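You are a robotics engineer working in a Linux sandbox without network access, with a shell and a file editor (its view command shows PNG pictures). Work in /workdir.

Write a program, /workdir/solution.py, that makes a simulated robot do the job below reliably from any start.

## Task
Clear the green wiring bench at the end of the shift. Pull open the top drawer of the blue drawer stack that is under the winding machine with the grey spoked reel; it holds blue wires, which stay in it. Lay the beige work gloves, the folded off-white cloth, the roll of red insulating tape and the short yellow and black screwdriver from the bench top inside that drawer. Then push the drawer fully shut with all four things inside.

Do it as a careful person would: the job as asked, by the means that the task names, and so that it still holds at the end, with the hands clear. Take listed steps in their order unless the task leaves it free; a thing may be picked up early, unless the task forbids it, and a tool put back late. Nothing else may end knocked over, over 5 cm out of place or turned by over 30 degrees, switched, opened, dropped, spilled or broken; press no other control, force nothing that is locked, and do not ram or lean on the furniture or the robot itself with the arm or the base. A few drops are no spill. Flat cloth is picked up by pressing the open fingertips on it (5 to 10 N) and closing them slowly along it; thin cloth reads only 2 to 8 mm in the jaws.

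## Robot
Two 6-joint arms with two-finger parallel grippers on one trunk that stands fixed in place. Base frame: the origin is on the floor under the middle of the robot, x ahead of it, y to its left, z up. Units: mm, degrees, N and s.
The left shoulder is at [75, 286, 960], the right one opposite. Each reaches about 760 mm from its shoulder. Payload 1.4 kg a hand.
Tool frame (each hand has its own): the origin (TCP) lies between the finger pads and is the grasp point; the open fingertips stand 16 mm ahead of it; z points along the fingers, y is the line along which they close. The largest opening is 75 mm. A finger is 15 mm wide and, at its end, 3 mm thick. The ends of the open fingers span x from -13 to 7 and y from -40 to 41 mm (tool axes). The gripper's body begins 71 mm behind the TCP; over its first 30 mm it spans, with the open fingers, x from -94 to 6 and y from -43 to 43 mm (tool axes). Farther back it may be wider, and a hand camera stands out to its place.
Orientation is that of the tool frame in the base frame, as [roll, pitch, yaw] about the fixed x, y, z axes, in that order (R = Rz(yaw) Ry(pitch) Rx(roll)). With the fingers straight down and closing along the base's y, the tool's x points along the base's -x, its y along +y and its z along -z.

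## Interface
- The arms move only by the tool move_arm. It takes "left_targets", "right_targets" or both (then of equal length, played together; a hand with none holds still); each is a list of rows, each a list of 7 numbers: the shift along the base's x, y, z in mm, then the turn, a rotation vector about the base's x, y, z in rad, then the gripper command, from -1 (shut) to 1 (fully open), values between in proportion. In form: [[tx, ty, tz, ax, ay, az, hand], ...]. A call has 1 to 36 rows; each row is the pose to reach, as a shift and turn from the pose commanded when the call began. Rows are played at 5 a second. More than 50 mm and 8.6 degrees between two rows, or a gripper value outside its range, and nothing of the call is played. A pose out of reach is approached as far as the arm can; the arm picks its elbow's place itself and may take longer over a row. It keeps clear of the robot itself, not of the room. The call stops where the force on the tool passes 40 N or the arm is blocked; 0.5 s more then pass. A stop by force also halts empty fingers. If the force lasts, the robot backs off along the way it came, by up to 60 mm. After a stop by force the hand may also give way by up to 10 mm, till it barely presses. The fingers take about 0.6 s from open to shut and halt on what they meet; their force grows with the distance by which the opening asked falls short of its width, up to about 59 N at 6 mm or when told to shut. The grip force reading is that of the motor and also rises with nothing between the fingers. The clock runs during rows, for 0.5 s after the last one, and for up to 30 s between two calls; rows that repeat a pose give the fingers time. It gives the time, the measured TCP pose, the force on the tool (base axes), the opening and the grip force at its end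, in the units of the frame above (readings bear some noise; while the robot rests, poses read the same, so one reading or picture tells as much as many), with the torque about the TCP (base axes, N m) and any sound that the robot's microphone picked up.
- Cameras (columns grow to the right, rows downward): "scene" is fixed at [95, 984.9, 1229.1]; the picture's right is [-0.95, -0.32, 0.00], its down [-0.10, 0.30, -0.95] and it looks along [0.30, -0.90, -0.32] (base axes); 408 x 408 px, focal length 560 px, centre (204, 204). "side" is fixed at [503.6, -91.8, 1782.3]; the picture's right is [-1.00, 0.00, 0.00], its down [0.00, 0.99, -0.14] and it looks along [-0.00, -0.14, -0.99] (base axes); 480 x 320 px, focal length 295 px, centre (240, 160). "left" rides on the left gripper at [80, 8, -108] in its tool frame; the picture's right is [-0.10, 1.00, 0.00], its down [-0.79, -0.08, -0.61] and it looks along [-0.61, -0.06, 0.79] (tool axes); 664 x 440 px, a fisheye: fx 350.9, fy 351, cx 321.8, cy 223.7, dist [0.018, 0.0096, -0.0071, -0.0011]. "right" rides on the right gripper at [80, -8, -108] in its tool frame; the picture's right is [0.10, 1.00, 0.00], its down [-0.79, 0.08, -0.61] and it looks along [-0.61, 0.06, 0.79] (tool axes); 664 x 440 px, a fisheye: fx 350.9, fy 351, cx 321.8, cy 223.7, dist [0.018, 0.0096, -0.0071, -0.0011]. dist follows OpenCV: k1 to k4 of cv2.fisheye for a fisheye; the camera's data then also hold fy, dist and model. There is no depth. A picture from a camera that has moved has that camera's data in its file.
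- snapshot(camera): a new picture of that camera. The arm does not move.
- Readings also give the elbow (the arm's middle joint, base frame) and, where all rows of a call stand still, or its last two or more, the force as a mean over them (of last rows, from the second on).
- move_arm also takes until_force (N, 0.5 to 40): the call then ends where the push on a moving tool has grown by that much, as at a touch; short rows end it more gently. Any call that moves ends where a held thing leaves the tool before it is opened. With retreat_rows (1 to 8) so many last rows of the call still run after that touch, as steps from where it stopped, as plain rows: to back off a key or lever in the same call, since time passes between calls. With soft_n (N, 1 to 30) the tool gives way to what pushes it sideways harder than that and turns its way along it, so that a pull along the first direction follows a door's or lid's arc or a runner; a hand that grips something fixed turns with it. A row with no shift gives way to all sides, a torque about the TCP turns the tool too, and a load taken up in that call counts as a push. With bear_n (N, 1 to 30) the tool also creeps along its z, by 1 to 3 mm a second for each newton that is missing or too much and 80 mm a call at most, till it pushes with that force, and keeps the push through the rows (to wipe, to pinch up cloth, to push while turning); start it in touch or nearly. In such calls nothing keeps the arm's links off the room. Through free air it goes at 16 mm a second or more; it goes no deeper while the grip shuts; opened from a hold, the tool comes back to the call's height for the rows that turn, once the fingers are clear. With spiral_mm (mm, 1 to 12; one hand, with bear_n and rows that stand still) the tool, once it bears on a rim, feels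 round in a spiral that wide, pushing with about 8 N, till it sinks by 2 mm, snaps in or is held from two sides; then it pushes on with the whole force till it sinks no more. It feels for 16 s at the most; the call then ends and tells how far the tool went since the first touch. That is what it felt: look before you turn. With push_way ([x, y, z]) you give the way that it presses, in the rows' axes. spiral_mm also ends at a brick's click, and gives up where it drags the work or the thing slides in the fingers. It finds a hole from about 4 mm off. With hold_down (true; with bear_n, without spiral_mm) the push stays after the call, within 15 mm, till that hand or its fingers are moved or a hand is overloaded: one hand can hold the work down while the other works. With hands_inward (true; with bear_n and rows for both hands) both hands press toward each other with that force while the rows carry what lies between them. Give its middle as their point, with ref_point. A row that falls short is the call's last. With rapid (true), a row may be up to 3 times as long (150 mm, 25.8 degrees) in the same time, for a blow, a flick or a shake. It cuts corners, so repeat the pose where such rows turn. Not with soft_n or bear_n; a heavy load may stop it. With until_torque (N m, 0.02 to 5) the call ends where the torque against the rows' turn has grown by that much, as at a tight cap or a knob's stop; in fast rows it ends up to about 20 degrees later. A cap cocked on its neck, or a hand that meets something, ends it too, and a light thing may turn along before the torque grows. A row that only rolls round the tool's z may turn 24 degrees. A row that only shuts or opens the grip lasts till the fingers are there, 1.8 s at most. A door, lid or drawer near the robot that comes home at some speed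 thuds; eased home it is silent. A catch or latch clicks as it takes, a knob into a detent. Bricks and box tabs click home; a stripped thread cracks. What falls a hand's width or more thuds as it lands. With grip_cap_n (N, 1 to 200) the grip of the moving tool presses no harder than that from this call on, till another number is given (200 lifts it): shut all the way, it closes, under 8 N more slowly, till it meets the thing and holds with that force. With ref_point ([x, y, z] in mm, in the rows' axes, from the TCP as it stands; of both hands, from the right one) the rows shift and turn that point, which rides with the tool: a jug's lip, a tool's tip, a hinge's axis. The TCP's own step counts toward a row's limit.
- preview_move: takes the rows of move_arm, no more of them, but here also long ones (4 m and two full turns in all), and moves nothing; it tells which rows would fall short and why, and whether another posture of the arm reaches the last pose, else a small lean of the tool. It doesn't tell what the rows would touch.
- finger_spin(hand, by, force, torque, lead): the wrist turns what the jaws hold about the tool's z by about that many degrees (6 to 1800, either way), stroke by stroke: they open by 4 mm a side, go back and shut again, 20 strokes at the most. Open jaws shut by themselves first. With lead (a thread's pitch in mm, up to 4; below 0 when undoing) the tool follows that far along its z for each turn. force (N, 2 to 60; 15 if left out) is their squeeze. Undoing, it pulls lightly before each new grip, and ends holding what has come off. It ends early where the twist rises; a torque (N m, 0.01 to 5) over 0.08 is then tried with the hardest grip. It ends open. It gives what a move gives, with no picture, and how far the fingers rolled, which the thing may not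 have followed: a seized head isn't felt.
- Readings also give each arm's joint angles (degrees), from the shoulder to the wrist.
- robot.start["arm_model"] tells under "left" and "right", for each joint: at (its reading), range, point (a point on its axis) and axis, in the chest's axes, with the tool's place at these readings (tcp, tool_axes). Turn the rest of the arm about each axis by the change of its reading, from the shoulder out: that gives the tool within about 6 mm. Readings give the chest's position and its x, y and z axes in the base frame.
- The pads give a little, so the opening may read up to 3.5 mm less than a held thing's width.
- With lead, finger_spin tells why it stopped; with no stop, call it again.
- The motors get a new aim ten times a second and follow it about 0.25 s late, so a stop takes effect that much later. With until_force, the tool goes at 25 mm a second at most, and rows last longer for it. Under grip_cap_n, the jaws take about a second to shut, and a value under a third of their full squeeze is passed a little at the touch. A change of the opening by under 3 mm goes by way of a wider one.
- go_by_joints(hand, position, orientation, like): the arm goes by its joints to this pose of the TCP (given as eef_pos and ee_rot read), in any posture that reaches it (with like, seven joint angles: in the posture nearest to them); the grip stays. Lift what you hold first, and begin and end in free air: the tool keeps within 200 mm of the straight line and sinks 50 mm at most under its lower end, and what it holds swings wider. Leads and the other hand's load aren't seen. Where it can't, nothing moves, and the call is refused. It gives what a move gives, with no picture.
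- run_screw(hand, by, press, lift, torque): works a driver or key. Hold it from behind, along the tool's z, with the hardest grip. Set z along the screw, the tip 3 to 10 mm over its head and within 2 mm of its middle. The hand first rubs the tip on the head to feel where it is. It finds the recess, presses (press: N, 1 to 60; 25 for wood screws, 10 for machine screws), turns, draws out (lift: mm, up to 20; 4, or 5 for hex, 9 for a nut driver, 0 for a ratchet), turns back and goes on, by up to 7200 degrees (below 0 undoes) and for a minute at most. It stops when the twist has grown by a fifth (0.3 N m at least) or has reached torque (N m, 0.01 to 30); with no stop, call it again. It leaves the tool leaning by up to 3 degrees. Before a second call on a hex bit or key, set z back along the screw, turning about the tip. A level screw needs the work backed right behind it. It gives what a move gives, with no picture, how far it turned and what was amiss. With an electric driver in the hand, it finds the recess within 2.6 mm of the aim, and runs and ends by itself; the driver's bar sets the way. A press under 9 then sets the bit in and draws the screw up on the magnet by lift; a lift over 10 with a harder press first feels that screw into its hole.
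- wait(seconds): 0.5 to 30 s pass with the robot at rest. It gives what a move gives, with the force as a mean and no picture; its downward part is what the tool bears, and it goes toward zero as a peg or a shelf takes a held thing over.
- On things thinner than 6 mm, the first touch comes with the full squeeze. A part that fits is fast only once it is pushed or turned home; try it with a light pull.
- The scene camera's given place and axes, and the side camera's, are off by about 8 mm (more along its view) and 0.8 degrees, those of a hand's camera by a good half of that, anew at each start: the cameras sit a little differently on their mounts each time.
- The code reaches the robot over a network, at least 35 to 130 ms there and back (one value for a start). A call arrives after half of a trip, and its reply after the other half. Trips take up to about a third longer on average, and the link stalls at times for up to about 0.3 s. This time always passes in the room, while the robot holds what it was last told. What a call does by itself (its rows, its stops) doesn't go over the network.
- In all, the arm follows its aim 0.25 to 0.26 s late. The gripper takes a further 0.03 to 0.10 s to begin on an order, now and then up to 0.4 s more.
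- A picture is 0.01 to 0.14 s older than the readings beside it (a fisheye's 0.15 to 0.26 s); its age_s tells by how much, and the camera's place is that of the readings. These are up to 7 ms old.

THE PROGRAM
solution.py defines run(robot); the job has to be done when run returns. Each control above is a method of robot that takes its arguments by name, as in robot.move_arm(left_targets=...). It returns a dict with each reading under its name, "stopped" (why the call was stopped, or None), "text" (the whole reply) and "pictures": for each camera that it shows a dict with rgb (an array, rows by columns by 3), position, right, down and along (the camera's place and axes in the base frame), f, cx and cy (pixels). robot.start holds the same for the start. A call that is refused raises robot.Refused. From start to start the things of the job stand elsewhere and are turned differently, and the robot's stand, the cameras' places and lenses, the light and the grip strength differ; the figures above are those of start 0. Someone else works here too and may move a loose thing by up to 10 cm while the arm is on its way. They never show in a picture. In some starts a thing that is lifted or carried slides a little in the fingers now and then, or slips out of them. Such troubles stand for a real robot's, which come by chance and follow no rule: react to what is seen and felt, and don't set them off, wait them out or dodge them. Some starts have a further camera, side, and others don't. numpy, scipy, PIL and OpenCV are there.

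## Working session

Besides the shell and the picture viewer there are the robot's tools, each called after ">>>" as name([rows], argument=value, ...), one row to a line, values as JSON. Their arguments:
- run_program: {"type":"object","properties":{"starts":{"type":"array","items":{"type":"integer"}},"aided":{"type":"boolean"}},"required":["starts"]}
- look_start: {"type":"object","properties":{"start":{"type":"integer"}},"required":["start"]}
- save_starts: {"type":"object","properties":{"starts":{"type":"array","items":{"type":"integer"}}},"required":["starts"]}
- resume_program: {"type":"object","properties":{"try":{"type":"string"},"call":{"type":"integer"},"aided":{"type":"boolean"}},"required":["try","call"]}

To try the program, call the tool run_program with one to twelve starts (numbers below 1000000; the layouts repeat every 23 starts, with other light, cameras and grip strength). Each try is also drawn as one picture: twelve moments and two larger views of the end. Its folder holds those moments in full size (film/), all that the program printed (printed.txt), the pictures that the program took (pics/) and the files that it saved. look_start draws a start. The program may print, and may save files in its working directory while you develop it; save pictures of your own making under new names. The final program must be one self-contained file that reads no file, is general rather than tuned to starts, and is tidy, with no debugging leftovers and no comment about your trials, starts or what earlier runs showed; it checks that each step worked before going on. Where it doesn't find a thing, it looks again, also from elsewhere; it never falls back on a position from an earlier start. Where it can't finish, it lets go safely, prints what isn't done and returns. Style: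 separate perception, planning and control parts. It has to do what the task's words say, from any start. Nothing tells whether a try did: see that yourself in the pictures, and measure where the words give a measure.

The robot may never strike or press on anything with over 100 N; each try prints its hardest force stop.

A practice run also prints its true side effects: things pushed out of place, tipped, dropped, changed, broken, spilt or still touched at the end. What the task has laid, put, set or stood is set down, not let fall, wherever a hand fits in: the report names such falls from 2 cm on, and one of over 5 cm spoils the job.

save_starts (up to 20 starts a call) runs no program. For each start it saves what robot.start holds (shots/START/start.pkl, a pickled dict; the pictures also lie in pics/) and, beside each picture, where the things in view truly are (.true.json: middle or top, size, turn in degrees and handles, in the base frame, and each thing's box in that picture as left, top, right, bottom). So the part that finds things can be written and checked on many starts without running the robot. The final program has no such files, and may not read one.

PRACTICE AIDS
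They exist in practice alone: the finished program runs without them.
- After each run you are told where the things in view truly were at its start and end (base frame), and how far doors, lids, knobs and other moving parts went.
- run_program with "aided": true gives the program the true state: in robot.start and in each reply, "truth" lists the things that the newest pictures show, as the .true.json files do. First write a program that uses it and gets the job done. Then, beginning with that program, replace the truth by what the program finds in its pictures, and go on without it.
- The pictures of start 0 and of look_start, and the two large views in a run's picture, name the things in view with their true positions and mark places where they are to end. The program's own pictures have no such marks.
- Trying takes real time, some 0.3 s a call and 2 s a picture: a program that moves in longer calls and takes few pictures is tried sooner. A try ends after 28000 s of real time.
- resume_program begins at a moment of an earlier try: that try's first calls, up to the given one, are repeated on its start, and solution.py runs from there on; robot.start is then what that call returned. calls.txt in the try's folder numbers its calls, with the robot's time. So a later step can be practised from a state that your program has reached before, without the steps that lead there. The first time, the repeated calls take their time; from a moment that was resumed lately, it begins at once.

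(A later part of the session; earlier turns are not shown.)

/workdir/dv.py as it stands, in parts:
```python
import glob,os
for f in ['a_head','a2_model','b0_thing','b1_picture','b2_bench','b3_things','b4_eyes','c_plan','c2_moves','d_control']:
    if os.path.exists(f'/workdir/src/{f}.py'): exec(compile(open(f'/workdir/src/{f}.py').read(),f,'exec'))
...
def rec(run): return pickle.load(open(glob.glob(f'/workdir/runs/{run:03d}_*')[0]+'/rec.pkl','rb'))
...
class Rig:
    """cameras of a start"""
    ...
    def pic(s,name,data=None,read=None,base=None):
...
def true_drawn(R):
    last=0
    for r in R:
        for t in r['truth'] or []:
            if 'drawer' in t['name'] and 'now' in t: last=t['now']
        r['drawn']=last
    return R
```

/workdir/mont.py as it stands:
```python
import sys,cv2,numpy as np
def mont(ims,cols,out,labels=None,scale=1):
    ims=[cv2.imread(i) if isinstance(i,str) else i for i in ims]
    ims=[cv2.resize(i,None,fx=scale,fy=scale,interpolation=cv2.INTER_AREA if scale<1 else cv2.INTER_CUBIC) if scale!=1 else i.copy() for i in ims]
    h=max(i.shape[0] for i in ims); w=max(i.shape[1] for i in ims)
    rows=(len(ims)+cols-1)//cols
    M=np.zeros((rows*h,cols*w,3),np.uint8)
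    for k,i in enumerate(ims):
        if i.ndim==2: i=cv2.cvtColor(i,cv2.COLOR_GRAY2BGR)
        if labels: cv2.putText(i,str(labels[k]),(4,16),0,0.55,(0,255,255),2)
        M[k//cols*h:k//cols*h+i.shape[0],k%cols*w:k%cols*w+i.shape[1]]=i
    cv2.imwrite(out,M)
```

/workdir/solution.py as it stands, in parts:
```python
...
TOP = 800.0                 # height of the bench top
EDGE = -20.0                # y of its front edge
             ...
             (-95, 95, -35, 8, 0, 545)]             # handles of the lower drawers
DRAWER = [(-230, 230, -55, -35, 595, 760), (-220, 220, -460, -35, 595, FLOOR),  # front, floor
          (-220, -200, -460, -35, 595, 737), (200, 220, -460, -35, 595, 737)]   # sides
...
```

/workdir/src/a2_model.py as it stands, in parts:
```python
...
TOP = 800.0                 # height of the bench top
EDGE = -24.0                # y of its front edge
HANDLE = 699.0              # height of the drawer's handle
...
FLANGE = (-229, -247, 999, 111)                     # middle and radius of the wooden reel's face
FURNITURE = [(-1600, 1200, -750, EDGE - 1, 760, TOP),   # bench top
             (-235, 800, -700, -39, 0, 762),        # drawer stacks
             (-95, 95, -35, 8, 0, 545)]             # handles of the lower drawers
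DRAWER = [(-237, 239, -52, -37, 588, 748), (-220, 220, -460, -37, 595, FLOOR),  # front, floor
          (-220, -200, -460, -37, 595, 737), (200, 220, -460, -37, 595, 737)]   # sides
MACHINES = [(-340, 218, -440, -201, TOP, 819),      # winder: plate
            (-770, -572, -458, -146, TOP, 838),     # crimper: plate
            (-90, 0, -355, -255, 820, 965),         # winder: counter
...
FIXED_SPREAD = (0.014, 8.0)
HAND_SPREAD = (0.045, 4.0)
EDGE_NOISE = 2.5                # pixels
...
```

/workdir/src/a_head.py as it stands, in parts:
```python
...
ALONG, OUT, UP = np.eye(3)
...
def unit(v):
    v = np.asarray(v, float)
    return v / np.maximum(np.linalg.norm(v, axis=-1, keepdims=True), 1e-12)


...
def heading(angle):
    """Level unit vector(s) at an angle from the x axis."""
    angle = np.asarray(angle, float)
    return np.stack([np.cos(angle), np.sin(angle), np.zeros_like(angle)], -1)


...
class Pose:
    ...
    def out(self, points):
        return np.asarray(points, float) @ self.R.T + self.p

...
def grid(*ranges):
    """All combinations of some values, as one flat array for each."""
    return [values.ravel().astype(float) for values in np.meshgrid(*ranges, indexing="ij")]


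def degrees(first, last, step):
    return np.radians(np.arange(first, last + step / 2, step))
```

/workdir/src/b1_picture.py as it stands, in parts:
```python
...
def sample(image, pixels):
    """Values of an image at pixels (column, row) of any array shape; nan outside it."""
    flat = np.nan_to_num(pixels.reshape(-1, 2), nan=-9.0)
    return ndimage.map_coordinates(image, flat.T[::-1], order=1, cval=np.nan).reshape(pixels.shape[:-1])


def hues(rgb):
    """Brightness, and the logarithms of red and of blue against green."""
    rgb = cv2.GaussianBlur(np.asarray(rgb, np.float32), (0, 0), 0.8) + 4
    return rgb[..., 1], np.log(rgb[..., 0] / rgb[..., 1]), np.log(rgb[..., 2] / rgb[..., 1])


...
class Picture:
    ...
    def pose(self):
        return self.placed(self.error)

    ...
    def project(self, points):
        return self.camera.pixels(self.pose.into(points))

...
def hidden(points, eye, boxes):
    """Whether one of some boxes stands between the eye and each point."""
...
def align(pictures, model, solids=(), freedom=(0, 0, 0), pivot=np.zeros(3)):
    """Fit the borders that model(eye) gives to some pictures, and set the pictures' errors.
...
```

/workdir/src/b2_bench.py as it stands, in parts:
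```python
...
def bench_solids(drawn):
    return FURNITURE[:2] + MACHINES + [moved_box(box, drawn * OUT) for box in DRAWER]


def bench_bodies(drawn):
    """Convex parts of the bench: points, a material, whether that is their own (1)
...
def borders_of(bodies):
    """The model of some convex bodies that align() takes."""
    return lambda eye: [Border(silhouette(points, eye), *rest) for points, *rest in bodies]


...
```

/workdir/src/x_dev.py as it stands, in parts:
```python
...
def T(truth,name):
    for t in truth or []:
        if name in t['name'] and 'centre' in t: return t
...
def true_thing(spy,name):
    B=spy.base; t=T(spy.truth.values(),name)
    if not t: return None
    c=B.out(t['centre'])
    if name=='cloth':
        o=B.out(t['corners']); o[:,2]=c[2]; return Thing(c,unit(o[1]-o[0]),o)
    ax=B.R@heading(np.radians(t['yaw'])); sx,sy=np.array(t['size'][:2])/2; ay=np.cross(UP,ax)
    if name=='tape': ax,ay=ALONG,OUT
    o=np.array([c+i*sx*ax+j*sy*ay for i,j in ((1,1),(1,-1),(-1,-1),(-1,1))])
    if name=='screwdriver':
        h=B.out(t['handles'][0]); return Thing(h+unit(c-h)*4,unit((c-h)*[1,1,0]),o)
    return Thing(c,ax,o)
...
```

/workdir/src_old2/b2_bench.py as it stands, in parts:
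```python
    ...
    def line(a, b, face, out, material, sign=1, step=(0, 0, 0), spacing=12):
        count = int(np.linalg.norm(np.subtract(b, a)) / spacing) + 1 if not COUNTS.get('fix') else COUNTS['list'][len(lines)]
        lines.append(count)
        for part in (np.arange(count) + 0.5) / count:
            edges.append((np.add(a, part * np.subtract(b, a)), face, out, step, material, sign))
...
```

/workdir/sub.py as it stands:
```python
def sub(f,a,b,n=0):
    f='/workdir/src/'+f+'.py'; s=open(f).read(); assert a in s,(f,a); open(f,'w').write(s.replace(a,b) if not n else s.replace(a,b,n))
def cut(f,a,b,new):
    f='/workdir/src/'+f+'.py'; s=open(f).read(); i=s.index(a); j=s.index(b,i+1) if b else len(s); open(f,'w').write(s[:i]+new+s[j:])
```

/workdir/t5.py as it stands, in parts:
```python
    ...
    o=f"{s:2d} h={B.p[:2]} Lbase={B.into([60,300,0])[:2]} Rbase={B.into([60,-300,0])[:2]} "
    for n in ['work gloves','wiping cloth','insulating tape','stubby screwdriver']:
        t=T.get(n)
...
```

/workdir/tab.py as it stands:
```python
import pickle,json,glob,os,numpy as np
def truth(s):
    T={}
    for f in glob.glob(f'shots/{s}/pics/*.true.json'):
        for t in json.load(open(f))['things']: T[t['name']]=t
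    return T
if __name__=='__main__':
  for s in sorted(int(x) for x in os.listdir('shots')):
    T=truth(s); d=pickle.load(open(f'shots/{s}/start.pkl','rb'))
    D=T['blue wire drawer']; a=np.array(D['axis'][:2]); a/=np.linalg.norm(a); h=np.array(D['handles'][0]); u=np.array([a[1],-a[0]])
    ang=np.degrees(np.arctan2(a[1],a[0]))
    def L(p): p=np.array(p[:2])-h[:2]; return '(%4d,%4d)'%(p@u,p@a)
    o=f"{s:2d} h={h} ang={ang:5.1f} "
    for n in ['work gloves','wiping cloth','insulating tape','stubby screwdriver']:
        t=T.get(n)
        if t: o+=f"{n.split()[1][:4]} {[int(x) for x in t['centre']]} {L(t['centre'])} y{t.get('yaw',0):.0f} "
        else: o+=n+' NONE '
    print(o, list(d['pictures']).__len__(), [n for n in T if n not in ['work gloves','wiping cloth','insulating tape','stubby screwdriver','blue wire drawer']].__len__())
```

View /workdir/v/a.png

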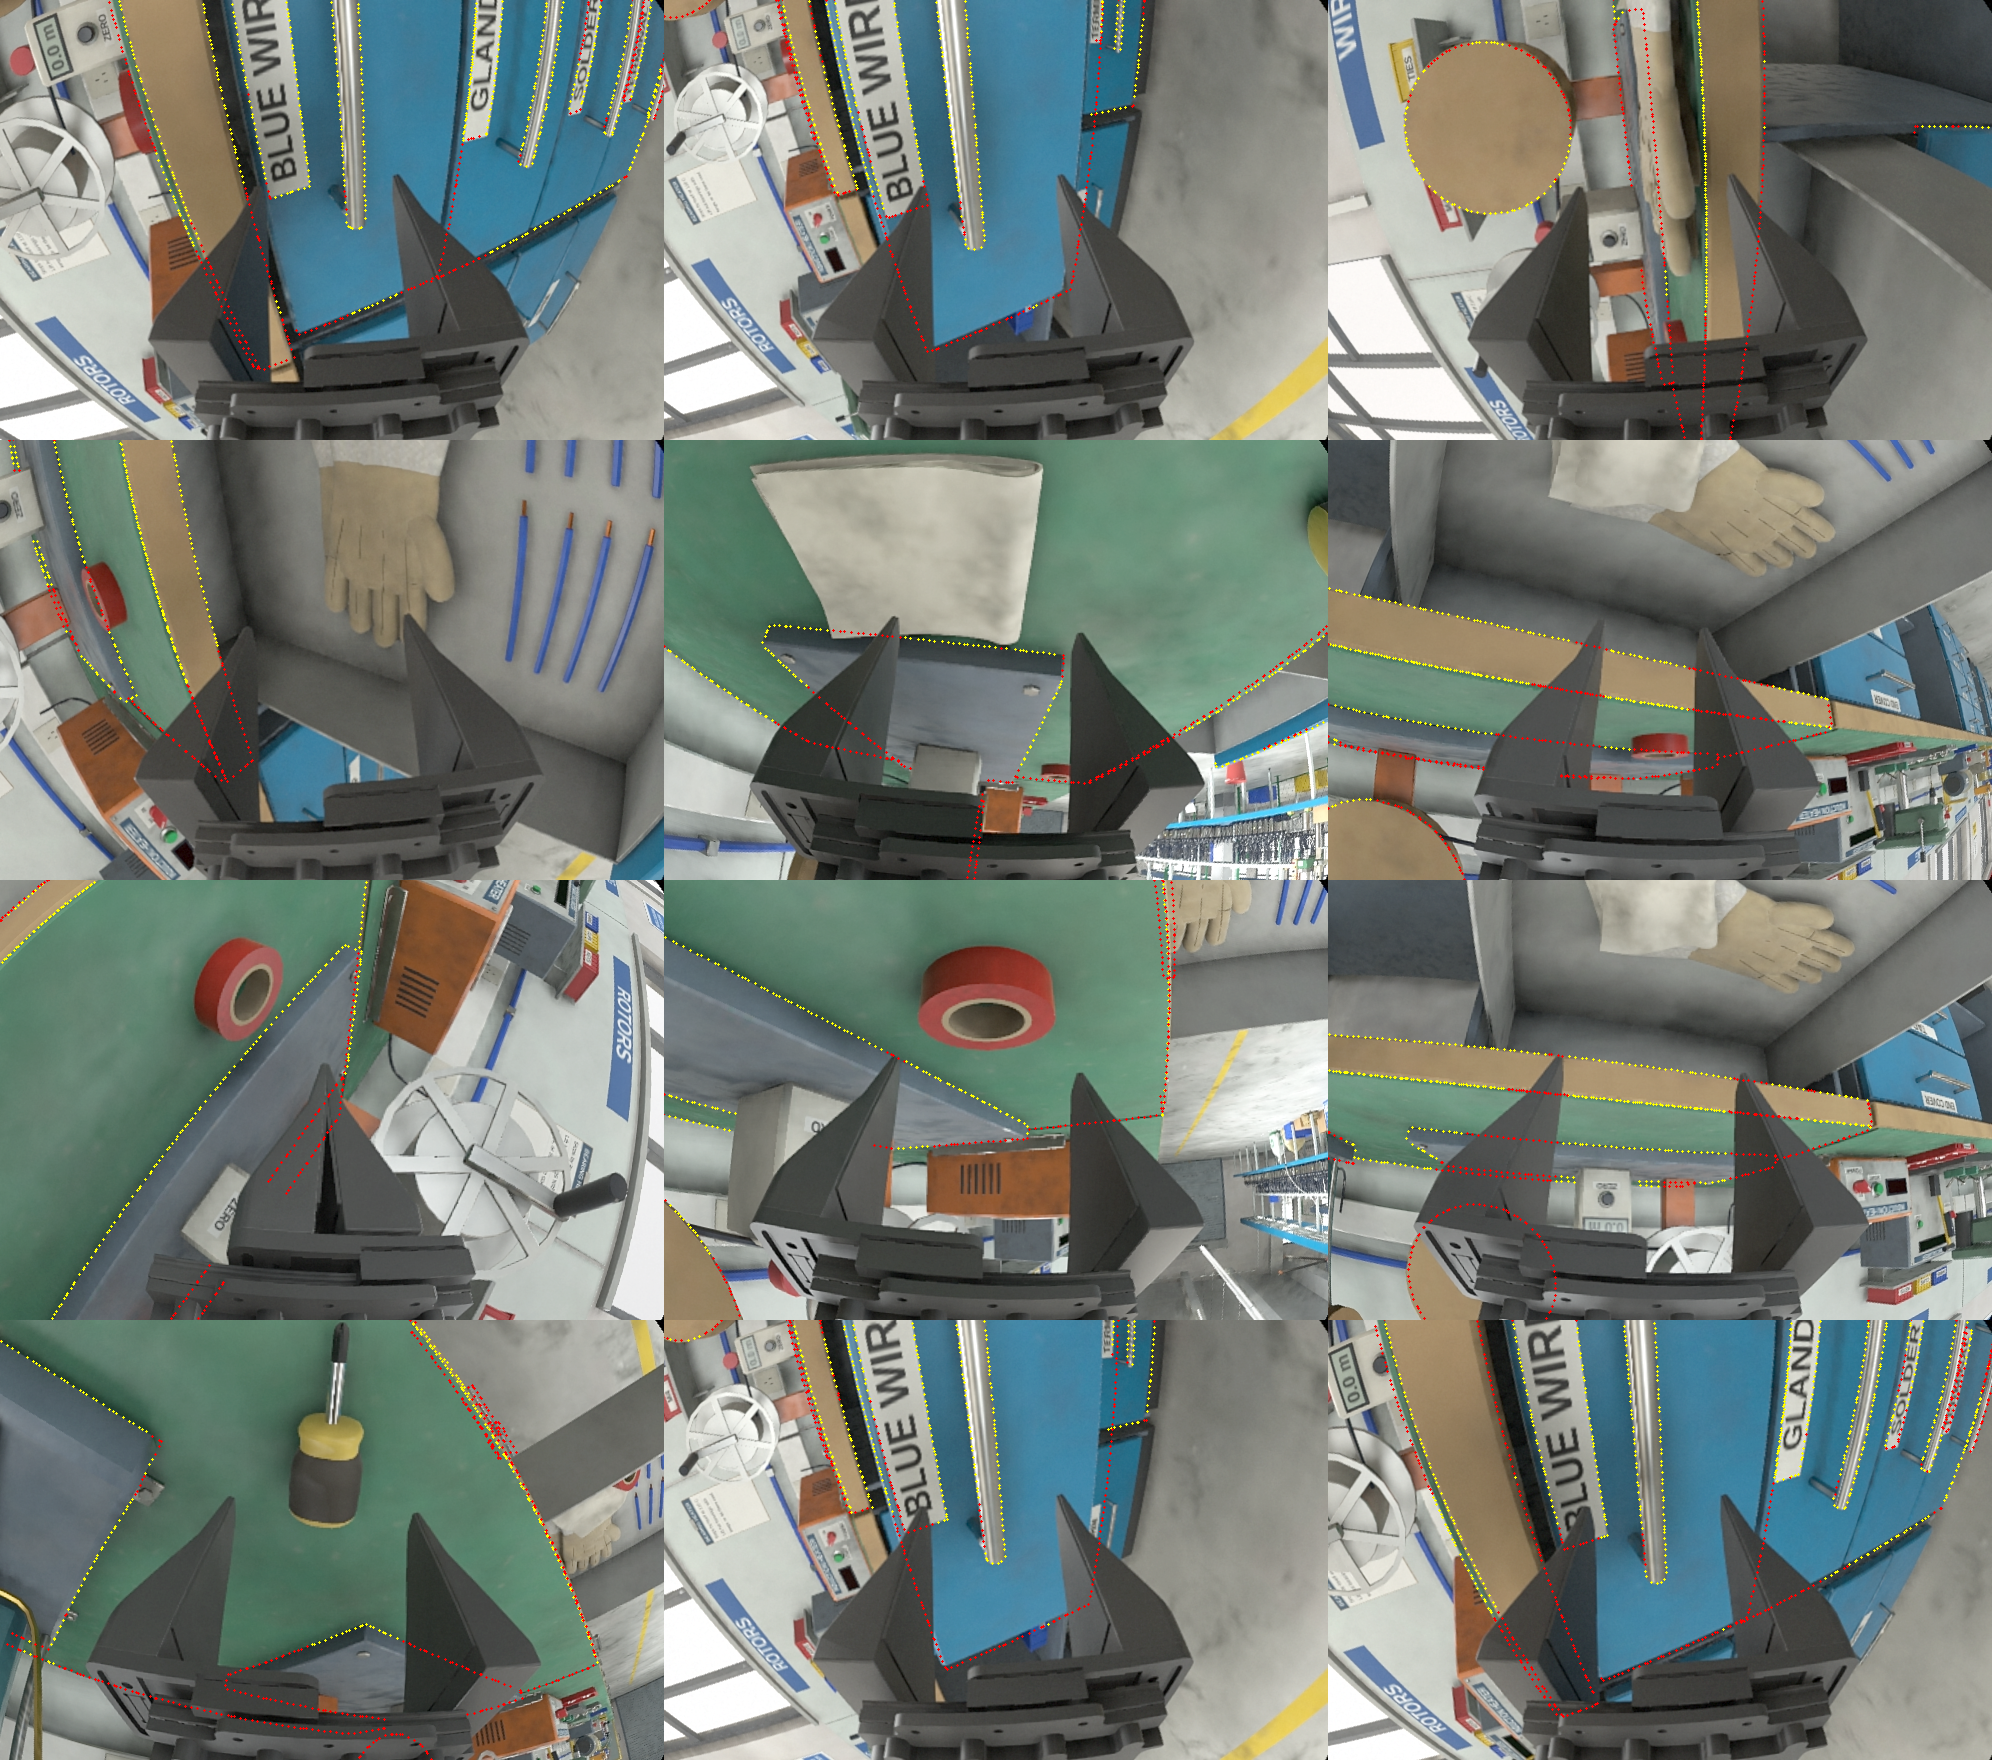

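```bash
cd /workdir && python - <<'E'
from sub import *
sub('a2_model','EDGE = -24.0','EDGE = -22.0')
cut('a2_model','MAT =','FURNITURE =','''MAT = (-1500, 252, -712, -23.5, 795.5, TOP)
BOARD = (-1500, 256, -23, EDGE, 759, 795.5)         # the wooden edge under the mat
LABELS = [(-75, 75, -35, -35, 715, 744), (-75, 75, -35, -35, 552, 581)]     # of the top drawer and the next
STACK = (-238, 241, -51, -35, 98, 592)              # fronts of the lower drawers
BAR = (88, 6.2)                                     # a handle's half length and radius
HANDLES = (536, 163)                                # height of the second handle, and drop to the next
FLANGE = (-228.6, -247, 998, 109)                   # middle and radius of the wooden reel's face
''')
sub('a2_model','(-235, 800, -700, -39, 0, 762)','(-238, 800, -700, -35, 0, 760)')
sub('a2_model','(-1600, 1200, -750, EDGE - 1, 760, TOP)','(-1600, 1200, -750, EDGE, 759, TOP)')
sub('a2_model','(-237, 239, -52, -37, 588, 748)','(-238, 239, -52, -35, 590, 747)')
sub('a2_model','-460, -37,','-460, -35,')
sub('a2_model','(-340, 218, -440, -201, TOP, 819)','(-338.5, 220, -440, -201, TOP, 819)')
sub('a2_model','(-770, -572, -458, -146, TOP, 838)','(-767, -570, -458, -143.5, TOP, 838)')
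sub('a2_model','HAND_SPREAD = (0.045, 4.0)','HAND_SPREAD = (0.045, 6.0)')
E
cat > t14.py <<'E'
from dv import *
ims=[]
def crop(p,t,B):
    c=B.out(t['centre']); ax=unit((c-B.out(t['handles'][0]))*[1,1,0]); X,Y=np.meshgrid(np.arange(-60,60,.2),np.arange(30,-30,-.2))
    px=p.project(c+.5*UP+X[...,None]*ax+Y[...,None]*np.cross(UP,ax)).astype(np.float32)
    im=cv2.remap(p.rgb[...,::-1],px[...,0],px[...,1],cv2.INTER_CUBIC); im=np.clip((im/255)**.7*255,0,255).astype(np.uint8)
    for x in range(-50,60,10): cv2.line(im,((x+60)*5,290),((x+60)*5,300),(0,255,255)); cv2.putText(im,str(x),((x+60)*5-10,285),0,.35,(0,255,255))
    for y in range(-20,30,10): cv2.line(im,(0,(y+30)*5),(10,(y+30)*5),(0,255,255))
    v=unit(p.pose.p-c); cv2.putText(im,'%.2f %.2f %.2f'%(v@ax,v@np.cross(UP,ax),v[2]),(200,14),0,.45,(255,255,255))
    return im
g=Rig(0)
for run,I in ((11,(25,26,27)),(10,range(99))):
  for i,r in enumerate(true_drawn(rec(run))):
    t=[t for t in r['truth'] if 'screwdriver' in t['name']]
    if i in I and r['tag']=='screwdriver' and t and t[0]['centre'][2]>810 and r['read']['right_opening']>60:
        p=g.pic(r['cam'],r['pic'],r['read']); align([p],borders_of(bench_bodies(r['drawn'])),bench_solids(r['drawn'])); ims.append(crop(p,t[0],g.base))
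for s in (1,3,4,5,7,8,9,10,11):
    g=Rig(s); p=g.pic('right'); align([p],borders_of(bench_bodies(0)),bench_solids(0)); ims.append(crop(p,g.T['stubby screwdriver'],g.base))
mont(ims[:15],3,'v/a.png')
E
python t14.py
```

```text
(no output)
```

View /workdir/v/a.png

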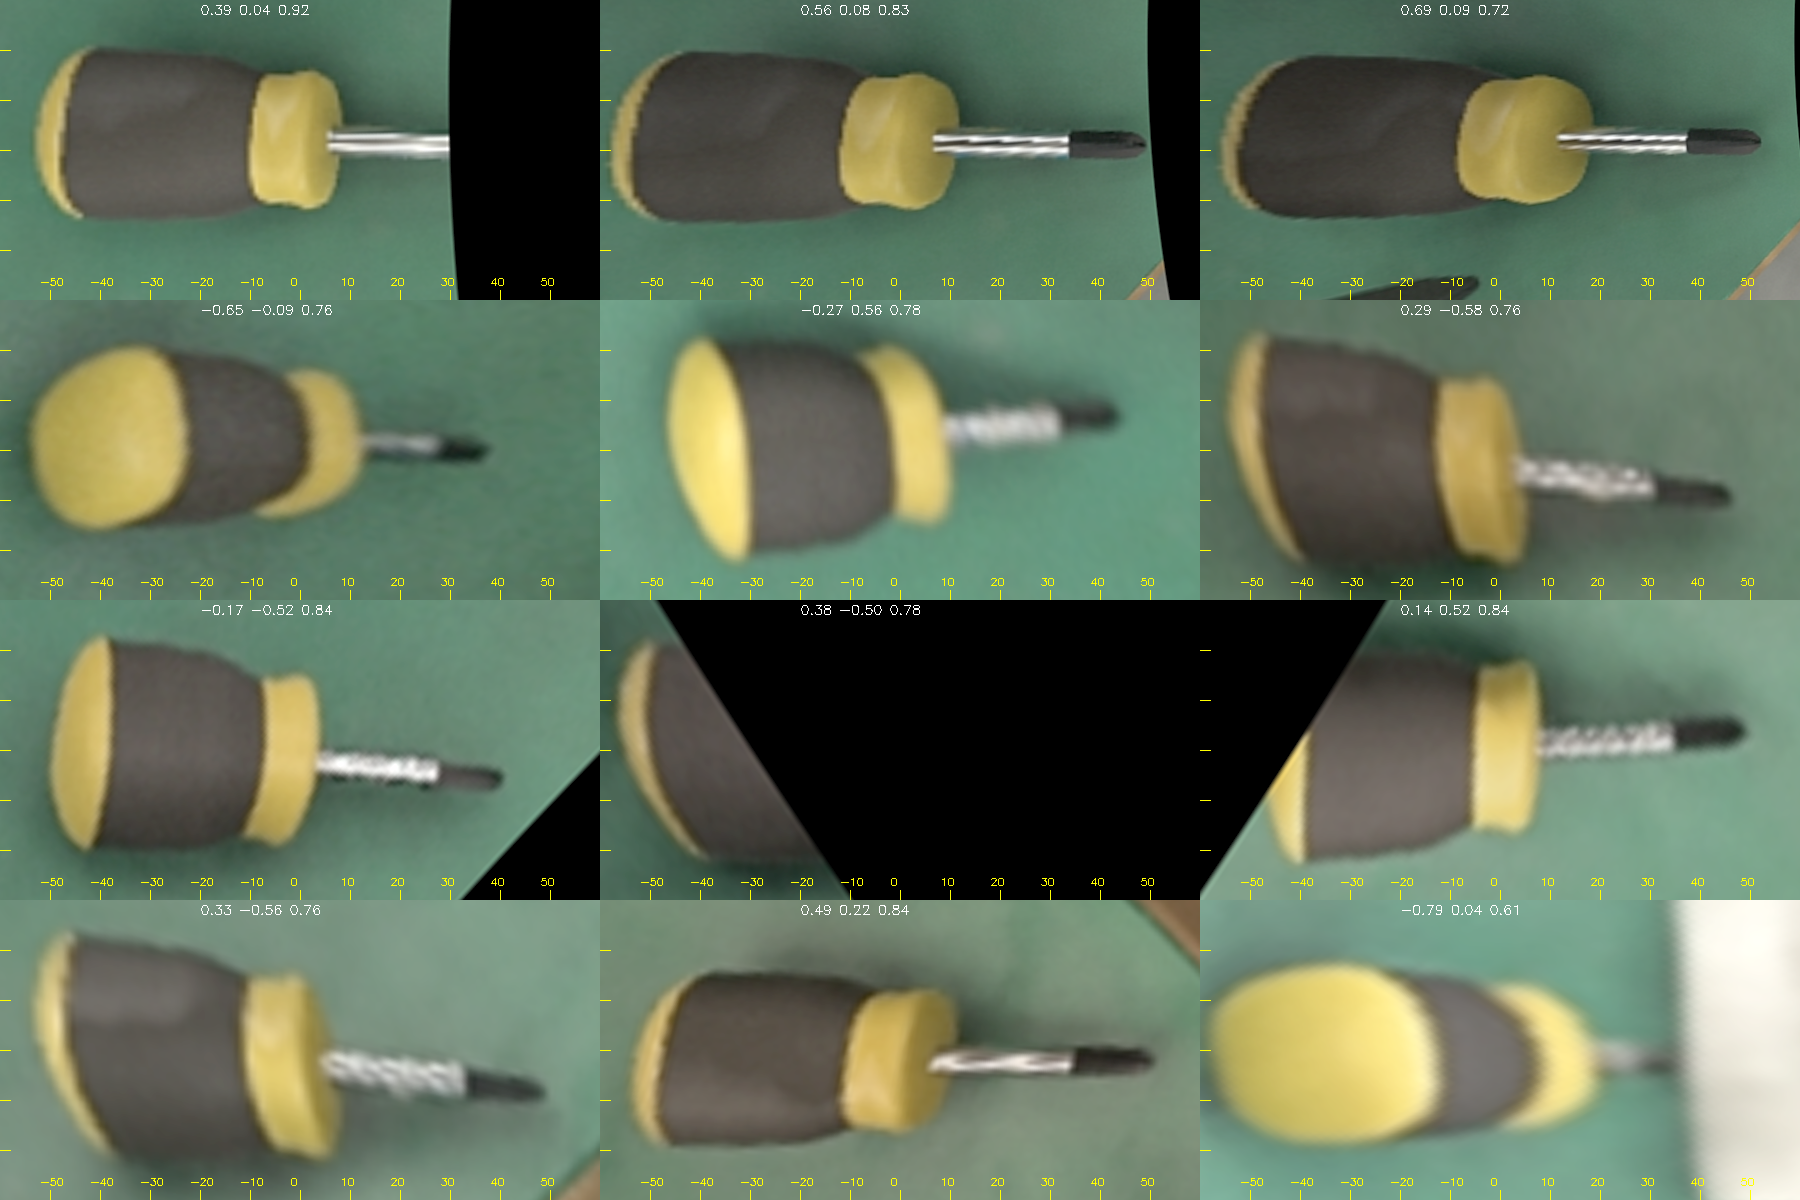

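```bash
cd /workdir && cat > t15.py <<'E'
from dv import *
import collections
S=collections.defaultdict(list)
def go(p,T,B,tag,drawn=0):
    L,R,Bl=hues(p.rgb); R=R-p.camera.cast[0]; Bl=Bl-p.camera.cast[1]-.04
    sol=bench_solids(drawn)
    def put(n,pts):
        pts=np.array(pts,float); px=p.project(pts); ok=np.isfinite(sample(p.maps['dark'],px))&~hidden(pts,p.pose.p,sol)
        if ok.sum()>=max(2,len(pts)*.5):
            v=np.stack([sample(m,px[ok]) for m in (R,Bl,L)],1); S[n].append(np.median(v,0)); return np.median(v,0)
    G=lambda x,y,z: np.stack(grid(x,y,z),-1)
    m=put('mat',G([-520,-440,-100,150],[-185,-170,-40],[800]))
    put('plate',G([-300,-200,-100,0,100],[-225,-215],[819])); put('wood',G([-600,-500,-100,0,100],[-22],[775])); put('front',G([-180,-130,130,180],[-35+drawn],[680,620]))
    if 'tape' in T: c=B.out(T['tape']['centre']); put('tape',c+25*heading(degrees(0,330,30))+10*UP)
    if 'screwdriver' in T:
        t=T['screwdriver']; c=B.out(t['centre']); ax=unit((c-B.out(t['handles'][0]))*[1,1,0]); put('grip',[c+k*ax+15*UP for k in(-25,-22,-19)]); put('collar',[c+k*ax+13*UP for k in(-1,0,1)])
    if 'cloth' in T and T['cloth']['centre'][2]>790:
        v=put('cloth',B.out(T['cloth']['centre'])+G([-40,0,40],[-40,0,40],[3]))
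        if v is not None and m is not None: S['cloth/mat'].append(v/m)
    if 'gloves' in T and T['gloves']['centre'][2]>790 and T['gloves']['tilt']<5:
        put('glove',G([-290,-260,-230],[-100,-70,-40],[824])); v=put('cuff',G([-370,-345],[-90,-60,-30],[824]))
        if v is not None and m is not None: S['cuff/mat'].append(v/m)
    if drawn>300: put('dfloor',G([-150,-100,100,150],[drawn-90,drawn-75],[605]))
sh=lambda T:{t['name'].split()[-1]:t for t in T if 'centre' in t}
for s in range(40):
    g=Rig(s)
    for n in('left','right'):
        p=g.pic(n); align([p],borders_of(bench_bodies(0)),bench_solids(0)); go(p,sh(g.T.values()),g.base,s)
    S['cast'].append(np.r_[g.cam['right'].cast,0])
def rep():
    for n,v in S.items():
        v=np.array(v); q=np.percentile(v,[0,10,50,90,100],axis=0); print('%-10s'%n,len(v),*[' '.join('%5.2f'%x for x in q[:,k])+' |' for k in range(3)])
rep(); S.clear(); g=Rig(0)
for run in (10,11):
    for r in true_drawn(rec(run)):
        if r['cam']=='scene':continue
        p=g.pic(r['cam'],r['pic'],r['read']); align([p],borders_of(bench_bodies(r['drawn'])),bench_solids(r['drawn'])); go(p,sh(r['truth']),g.base,0,r['drawn'])
print(); rep()
E
python t15.py
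```

```text
front      73 -1.30 -1.04 -0.83 -0.50 -0.19 |  0.10  0.23  0.29  0.32  0.36 | 61.11 73.42 86.64 118.42 125.94 |
cloth      57 -0.00  0.02  0.03  0.03  0.04 | -0.11 -0.11 -0.10 -0.08 -0.03 | 50.45 125.40 157.91 187.48 247.86 |
glove      63  0.06  0.10  0.11  0.13  0.15 | -0.29 -0.28 -0.25 -0.20 -0.17 | 108.22 123.08 147.20 184.39 258.60 |
cuff       67 -0.00  0.01  0.02  0.03  0.06 | -0.07 -0.06 -0.05 -0.03 -0.03 | 142.88 155.50 189.32 231.43 258.49 |
mat        39 -0.55 -0.49 -0.46 -0.37 -0.33 | -0.28 -0.26 -0.23 -0.19 -0.18 | 84.21 88.44 104.94 128.03 182.85 |
wood       19  0.22  0.22  0.23  0.24  0.26 | -0.42 -0.41 -0.40 -0.37 -0.36 | 77.27 84.91 104.24 124.57 136.15 |
grip       43 -0.12 -0.05  0.05  0.06  0.11 | -0.41 -0.13 -0.09 -0.07 -0.04 | 44.32 50.49 62.14 84.36 114.94 |
collar     38 -0.19  0.04  0.13  0.16  0.17 | -0.89 -0.84 -0.66 -0.34 -0.19 | 86.30 106.36 158.64 204.23 258.99 |
cloth/mat  38 -0.09 -0.08 -0.06 -0.05 -0.04 |  0.37  0.37  0.40  0.50  0.52 |  1.01  1.35  1.55  1.70  1.74 |
cuff/mat   35 -0.14 -0.06 -0.04 -0.02  0.00 |  0.15  0.18  0.24  0.27  0.33 |  1.41  1.72  1.80  1.92  1.94 |
cast       40 -0.07 -0.02  0.01  0.05  0.07 | -0.11 -0.09 -0.05 -0.01  0.02 |  0.00  0.00  0.00  0.00  0.00 |
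tape       9  0.48  0.54  0.65  0.91  1.01 | -0.13 -0.11 -0.08 -0.04 -0.04 | 50.41 58.91 82.71 119.12 167.44 |
plate      1 -0.11 -0.11 -0.11 -0.11 -0.11 |  0.09  0.09  0.09  0.09  0.09 | 93.85 93.85 93.85 93.85 93.85 |

tape       34  0.20  0.46  0.73  0.97  1.11 | -0.23 -0.13 -0.08 -0.04 -0.02 | 32.21 47.99 66.50 81.88 94.06 |
front      6 -0.90 -0.89 -0.01 -0.01 -0.00 | -0.07 -0.06 -0.04  0.32  0.32 | 57.93 59.05 78.98 108.23 108.56 |
plate      21 -0.10 -0.09 -0.07 -0.05 -0.03 |  0.03  0.04  0.06  0.08  0.08 | 80.09 88.19 98.00 110.61 114.02 |
glove      7  0.07  0.07  0.10  0.11  0.11 | -0.27 -0.25 -0.21 -0.13 -0.13 | 98.30 123.25 148.15 152.95 156.90 |
dfloor     11 -0.01 -0.01 -0.01 -0.00  0.06 | -0.11 -0.03 -0.03 -0.02 -0.01 | 96.24 98.89 117.90 126.94 157.10 |
mat        10 -0.47 -0.44 -0.42 -0.36 -0.35 | -0.24 -0.23 -0.22 -0.21 -0.21 | 91.22 94.56 100.44 111.94 112.49 |
grip       7  0.03  0.03  0.05  0.06  0.06 | -0.12 -0.11 -0.11 -0.06 -0.06 | 20.41 27.84 61.16 70.30 70.77 |
cloth      8 -0.11 -0.04  0.03  0.03  0.03 | -0.15 -0.12 -0.11 -0.07 -0.04 | 86.64 94.62 129.05 159.31 160.66 |
cloth/mat  2 -0.09 -0.09 -0.09 -0.09 -0.09 |  0.51  0.51  0.52  0.53  0.53 |  1.44  1.44  1.45  1.45  1.45 |
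cuff       3  0.02  0.02  0.02  0.02  0.02 | -0.04 -0.04 -0.04 -0.04 -0.04 | 175.05 179.62 197.90 199.00 199.28 |
cuff/mat   1 -0.05 -0.05 -0.05 -0.05 -0.05 |  0.20  0.20  0.20  0.20  0.20 |  1.77  1.77  1.77  1.77  1.77 |
wood       7 -0.08 -0.06 -0.05  0.21  0.21 | -0.36 -0.35 -0.22 -0.20 -0.19 | 120.84 121.13 125.85 134.90 137.59 |
collar     5  0.05  0.09  0.16  0.16  0.16 | -0.86 -0.86 -0.73 -0.31 -0.09 | 45.06 74.01 137.20 189.96 204.60 |
```

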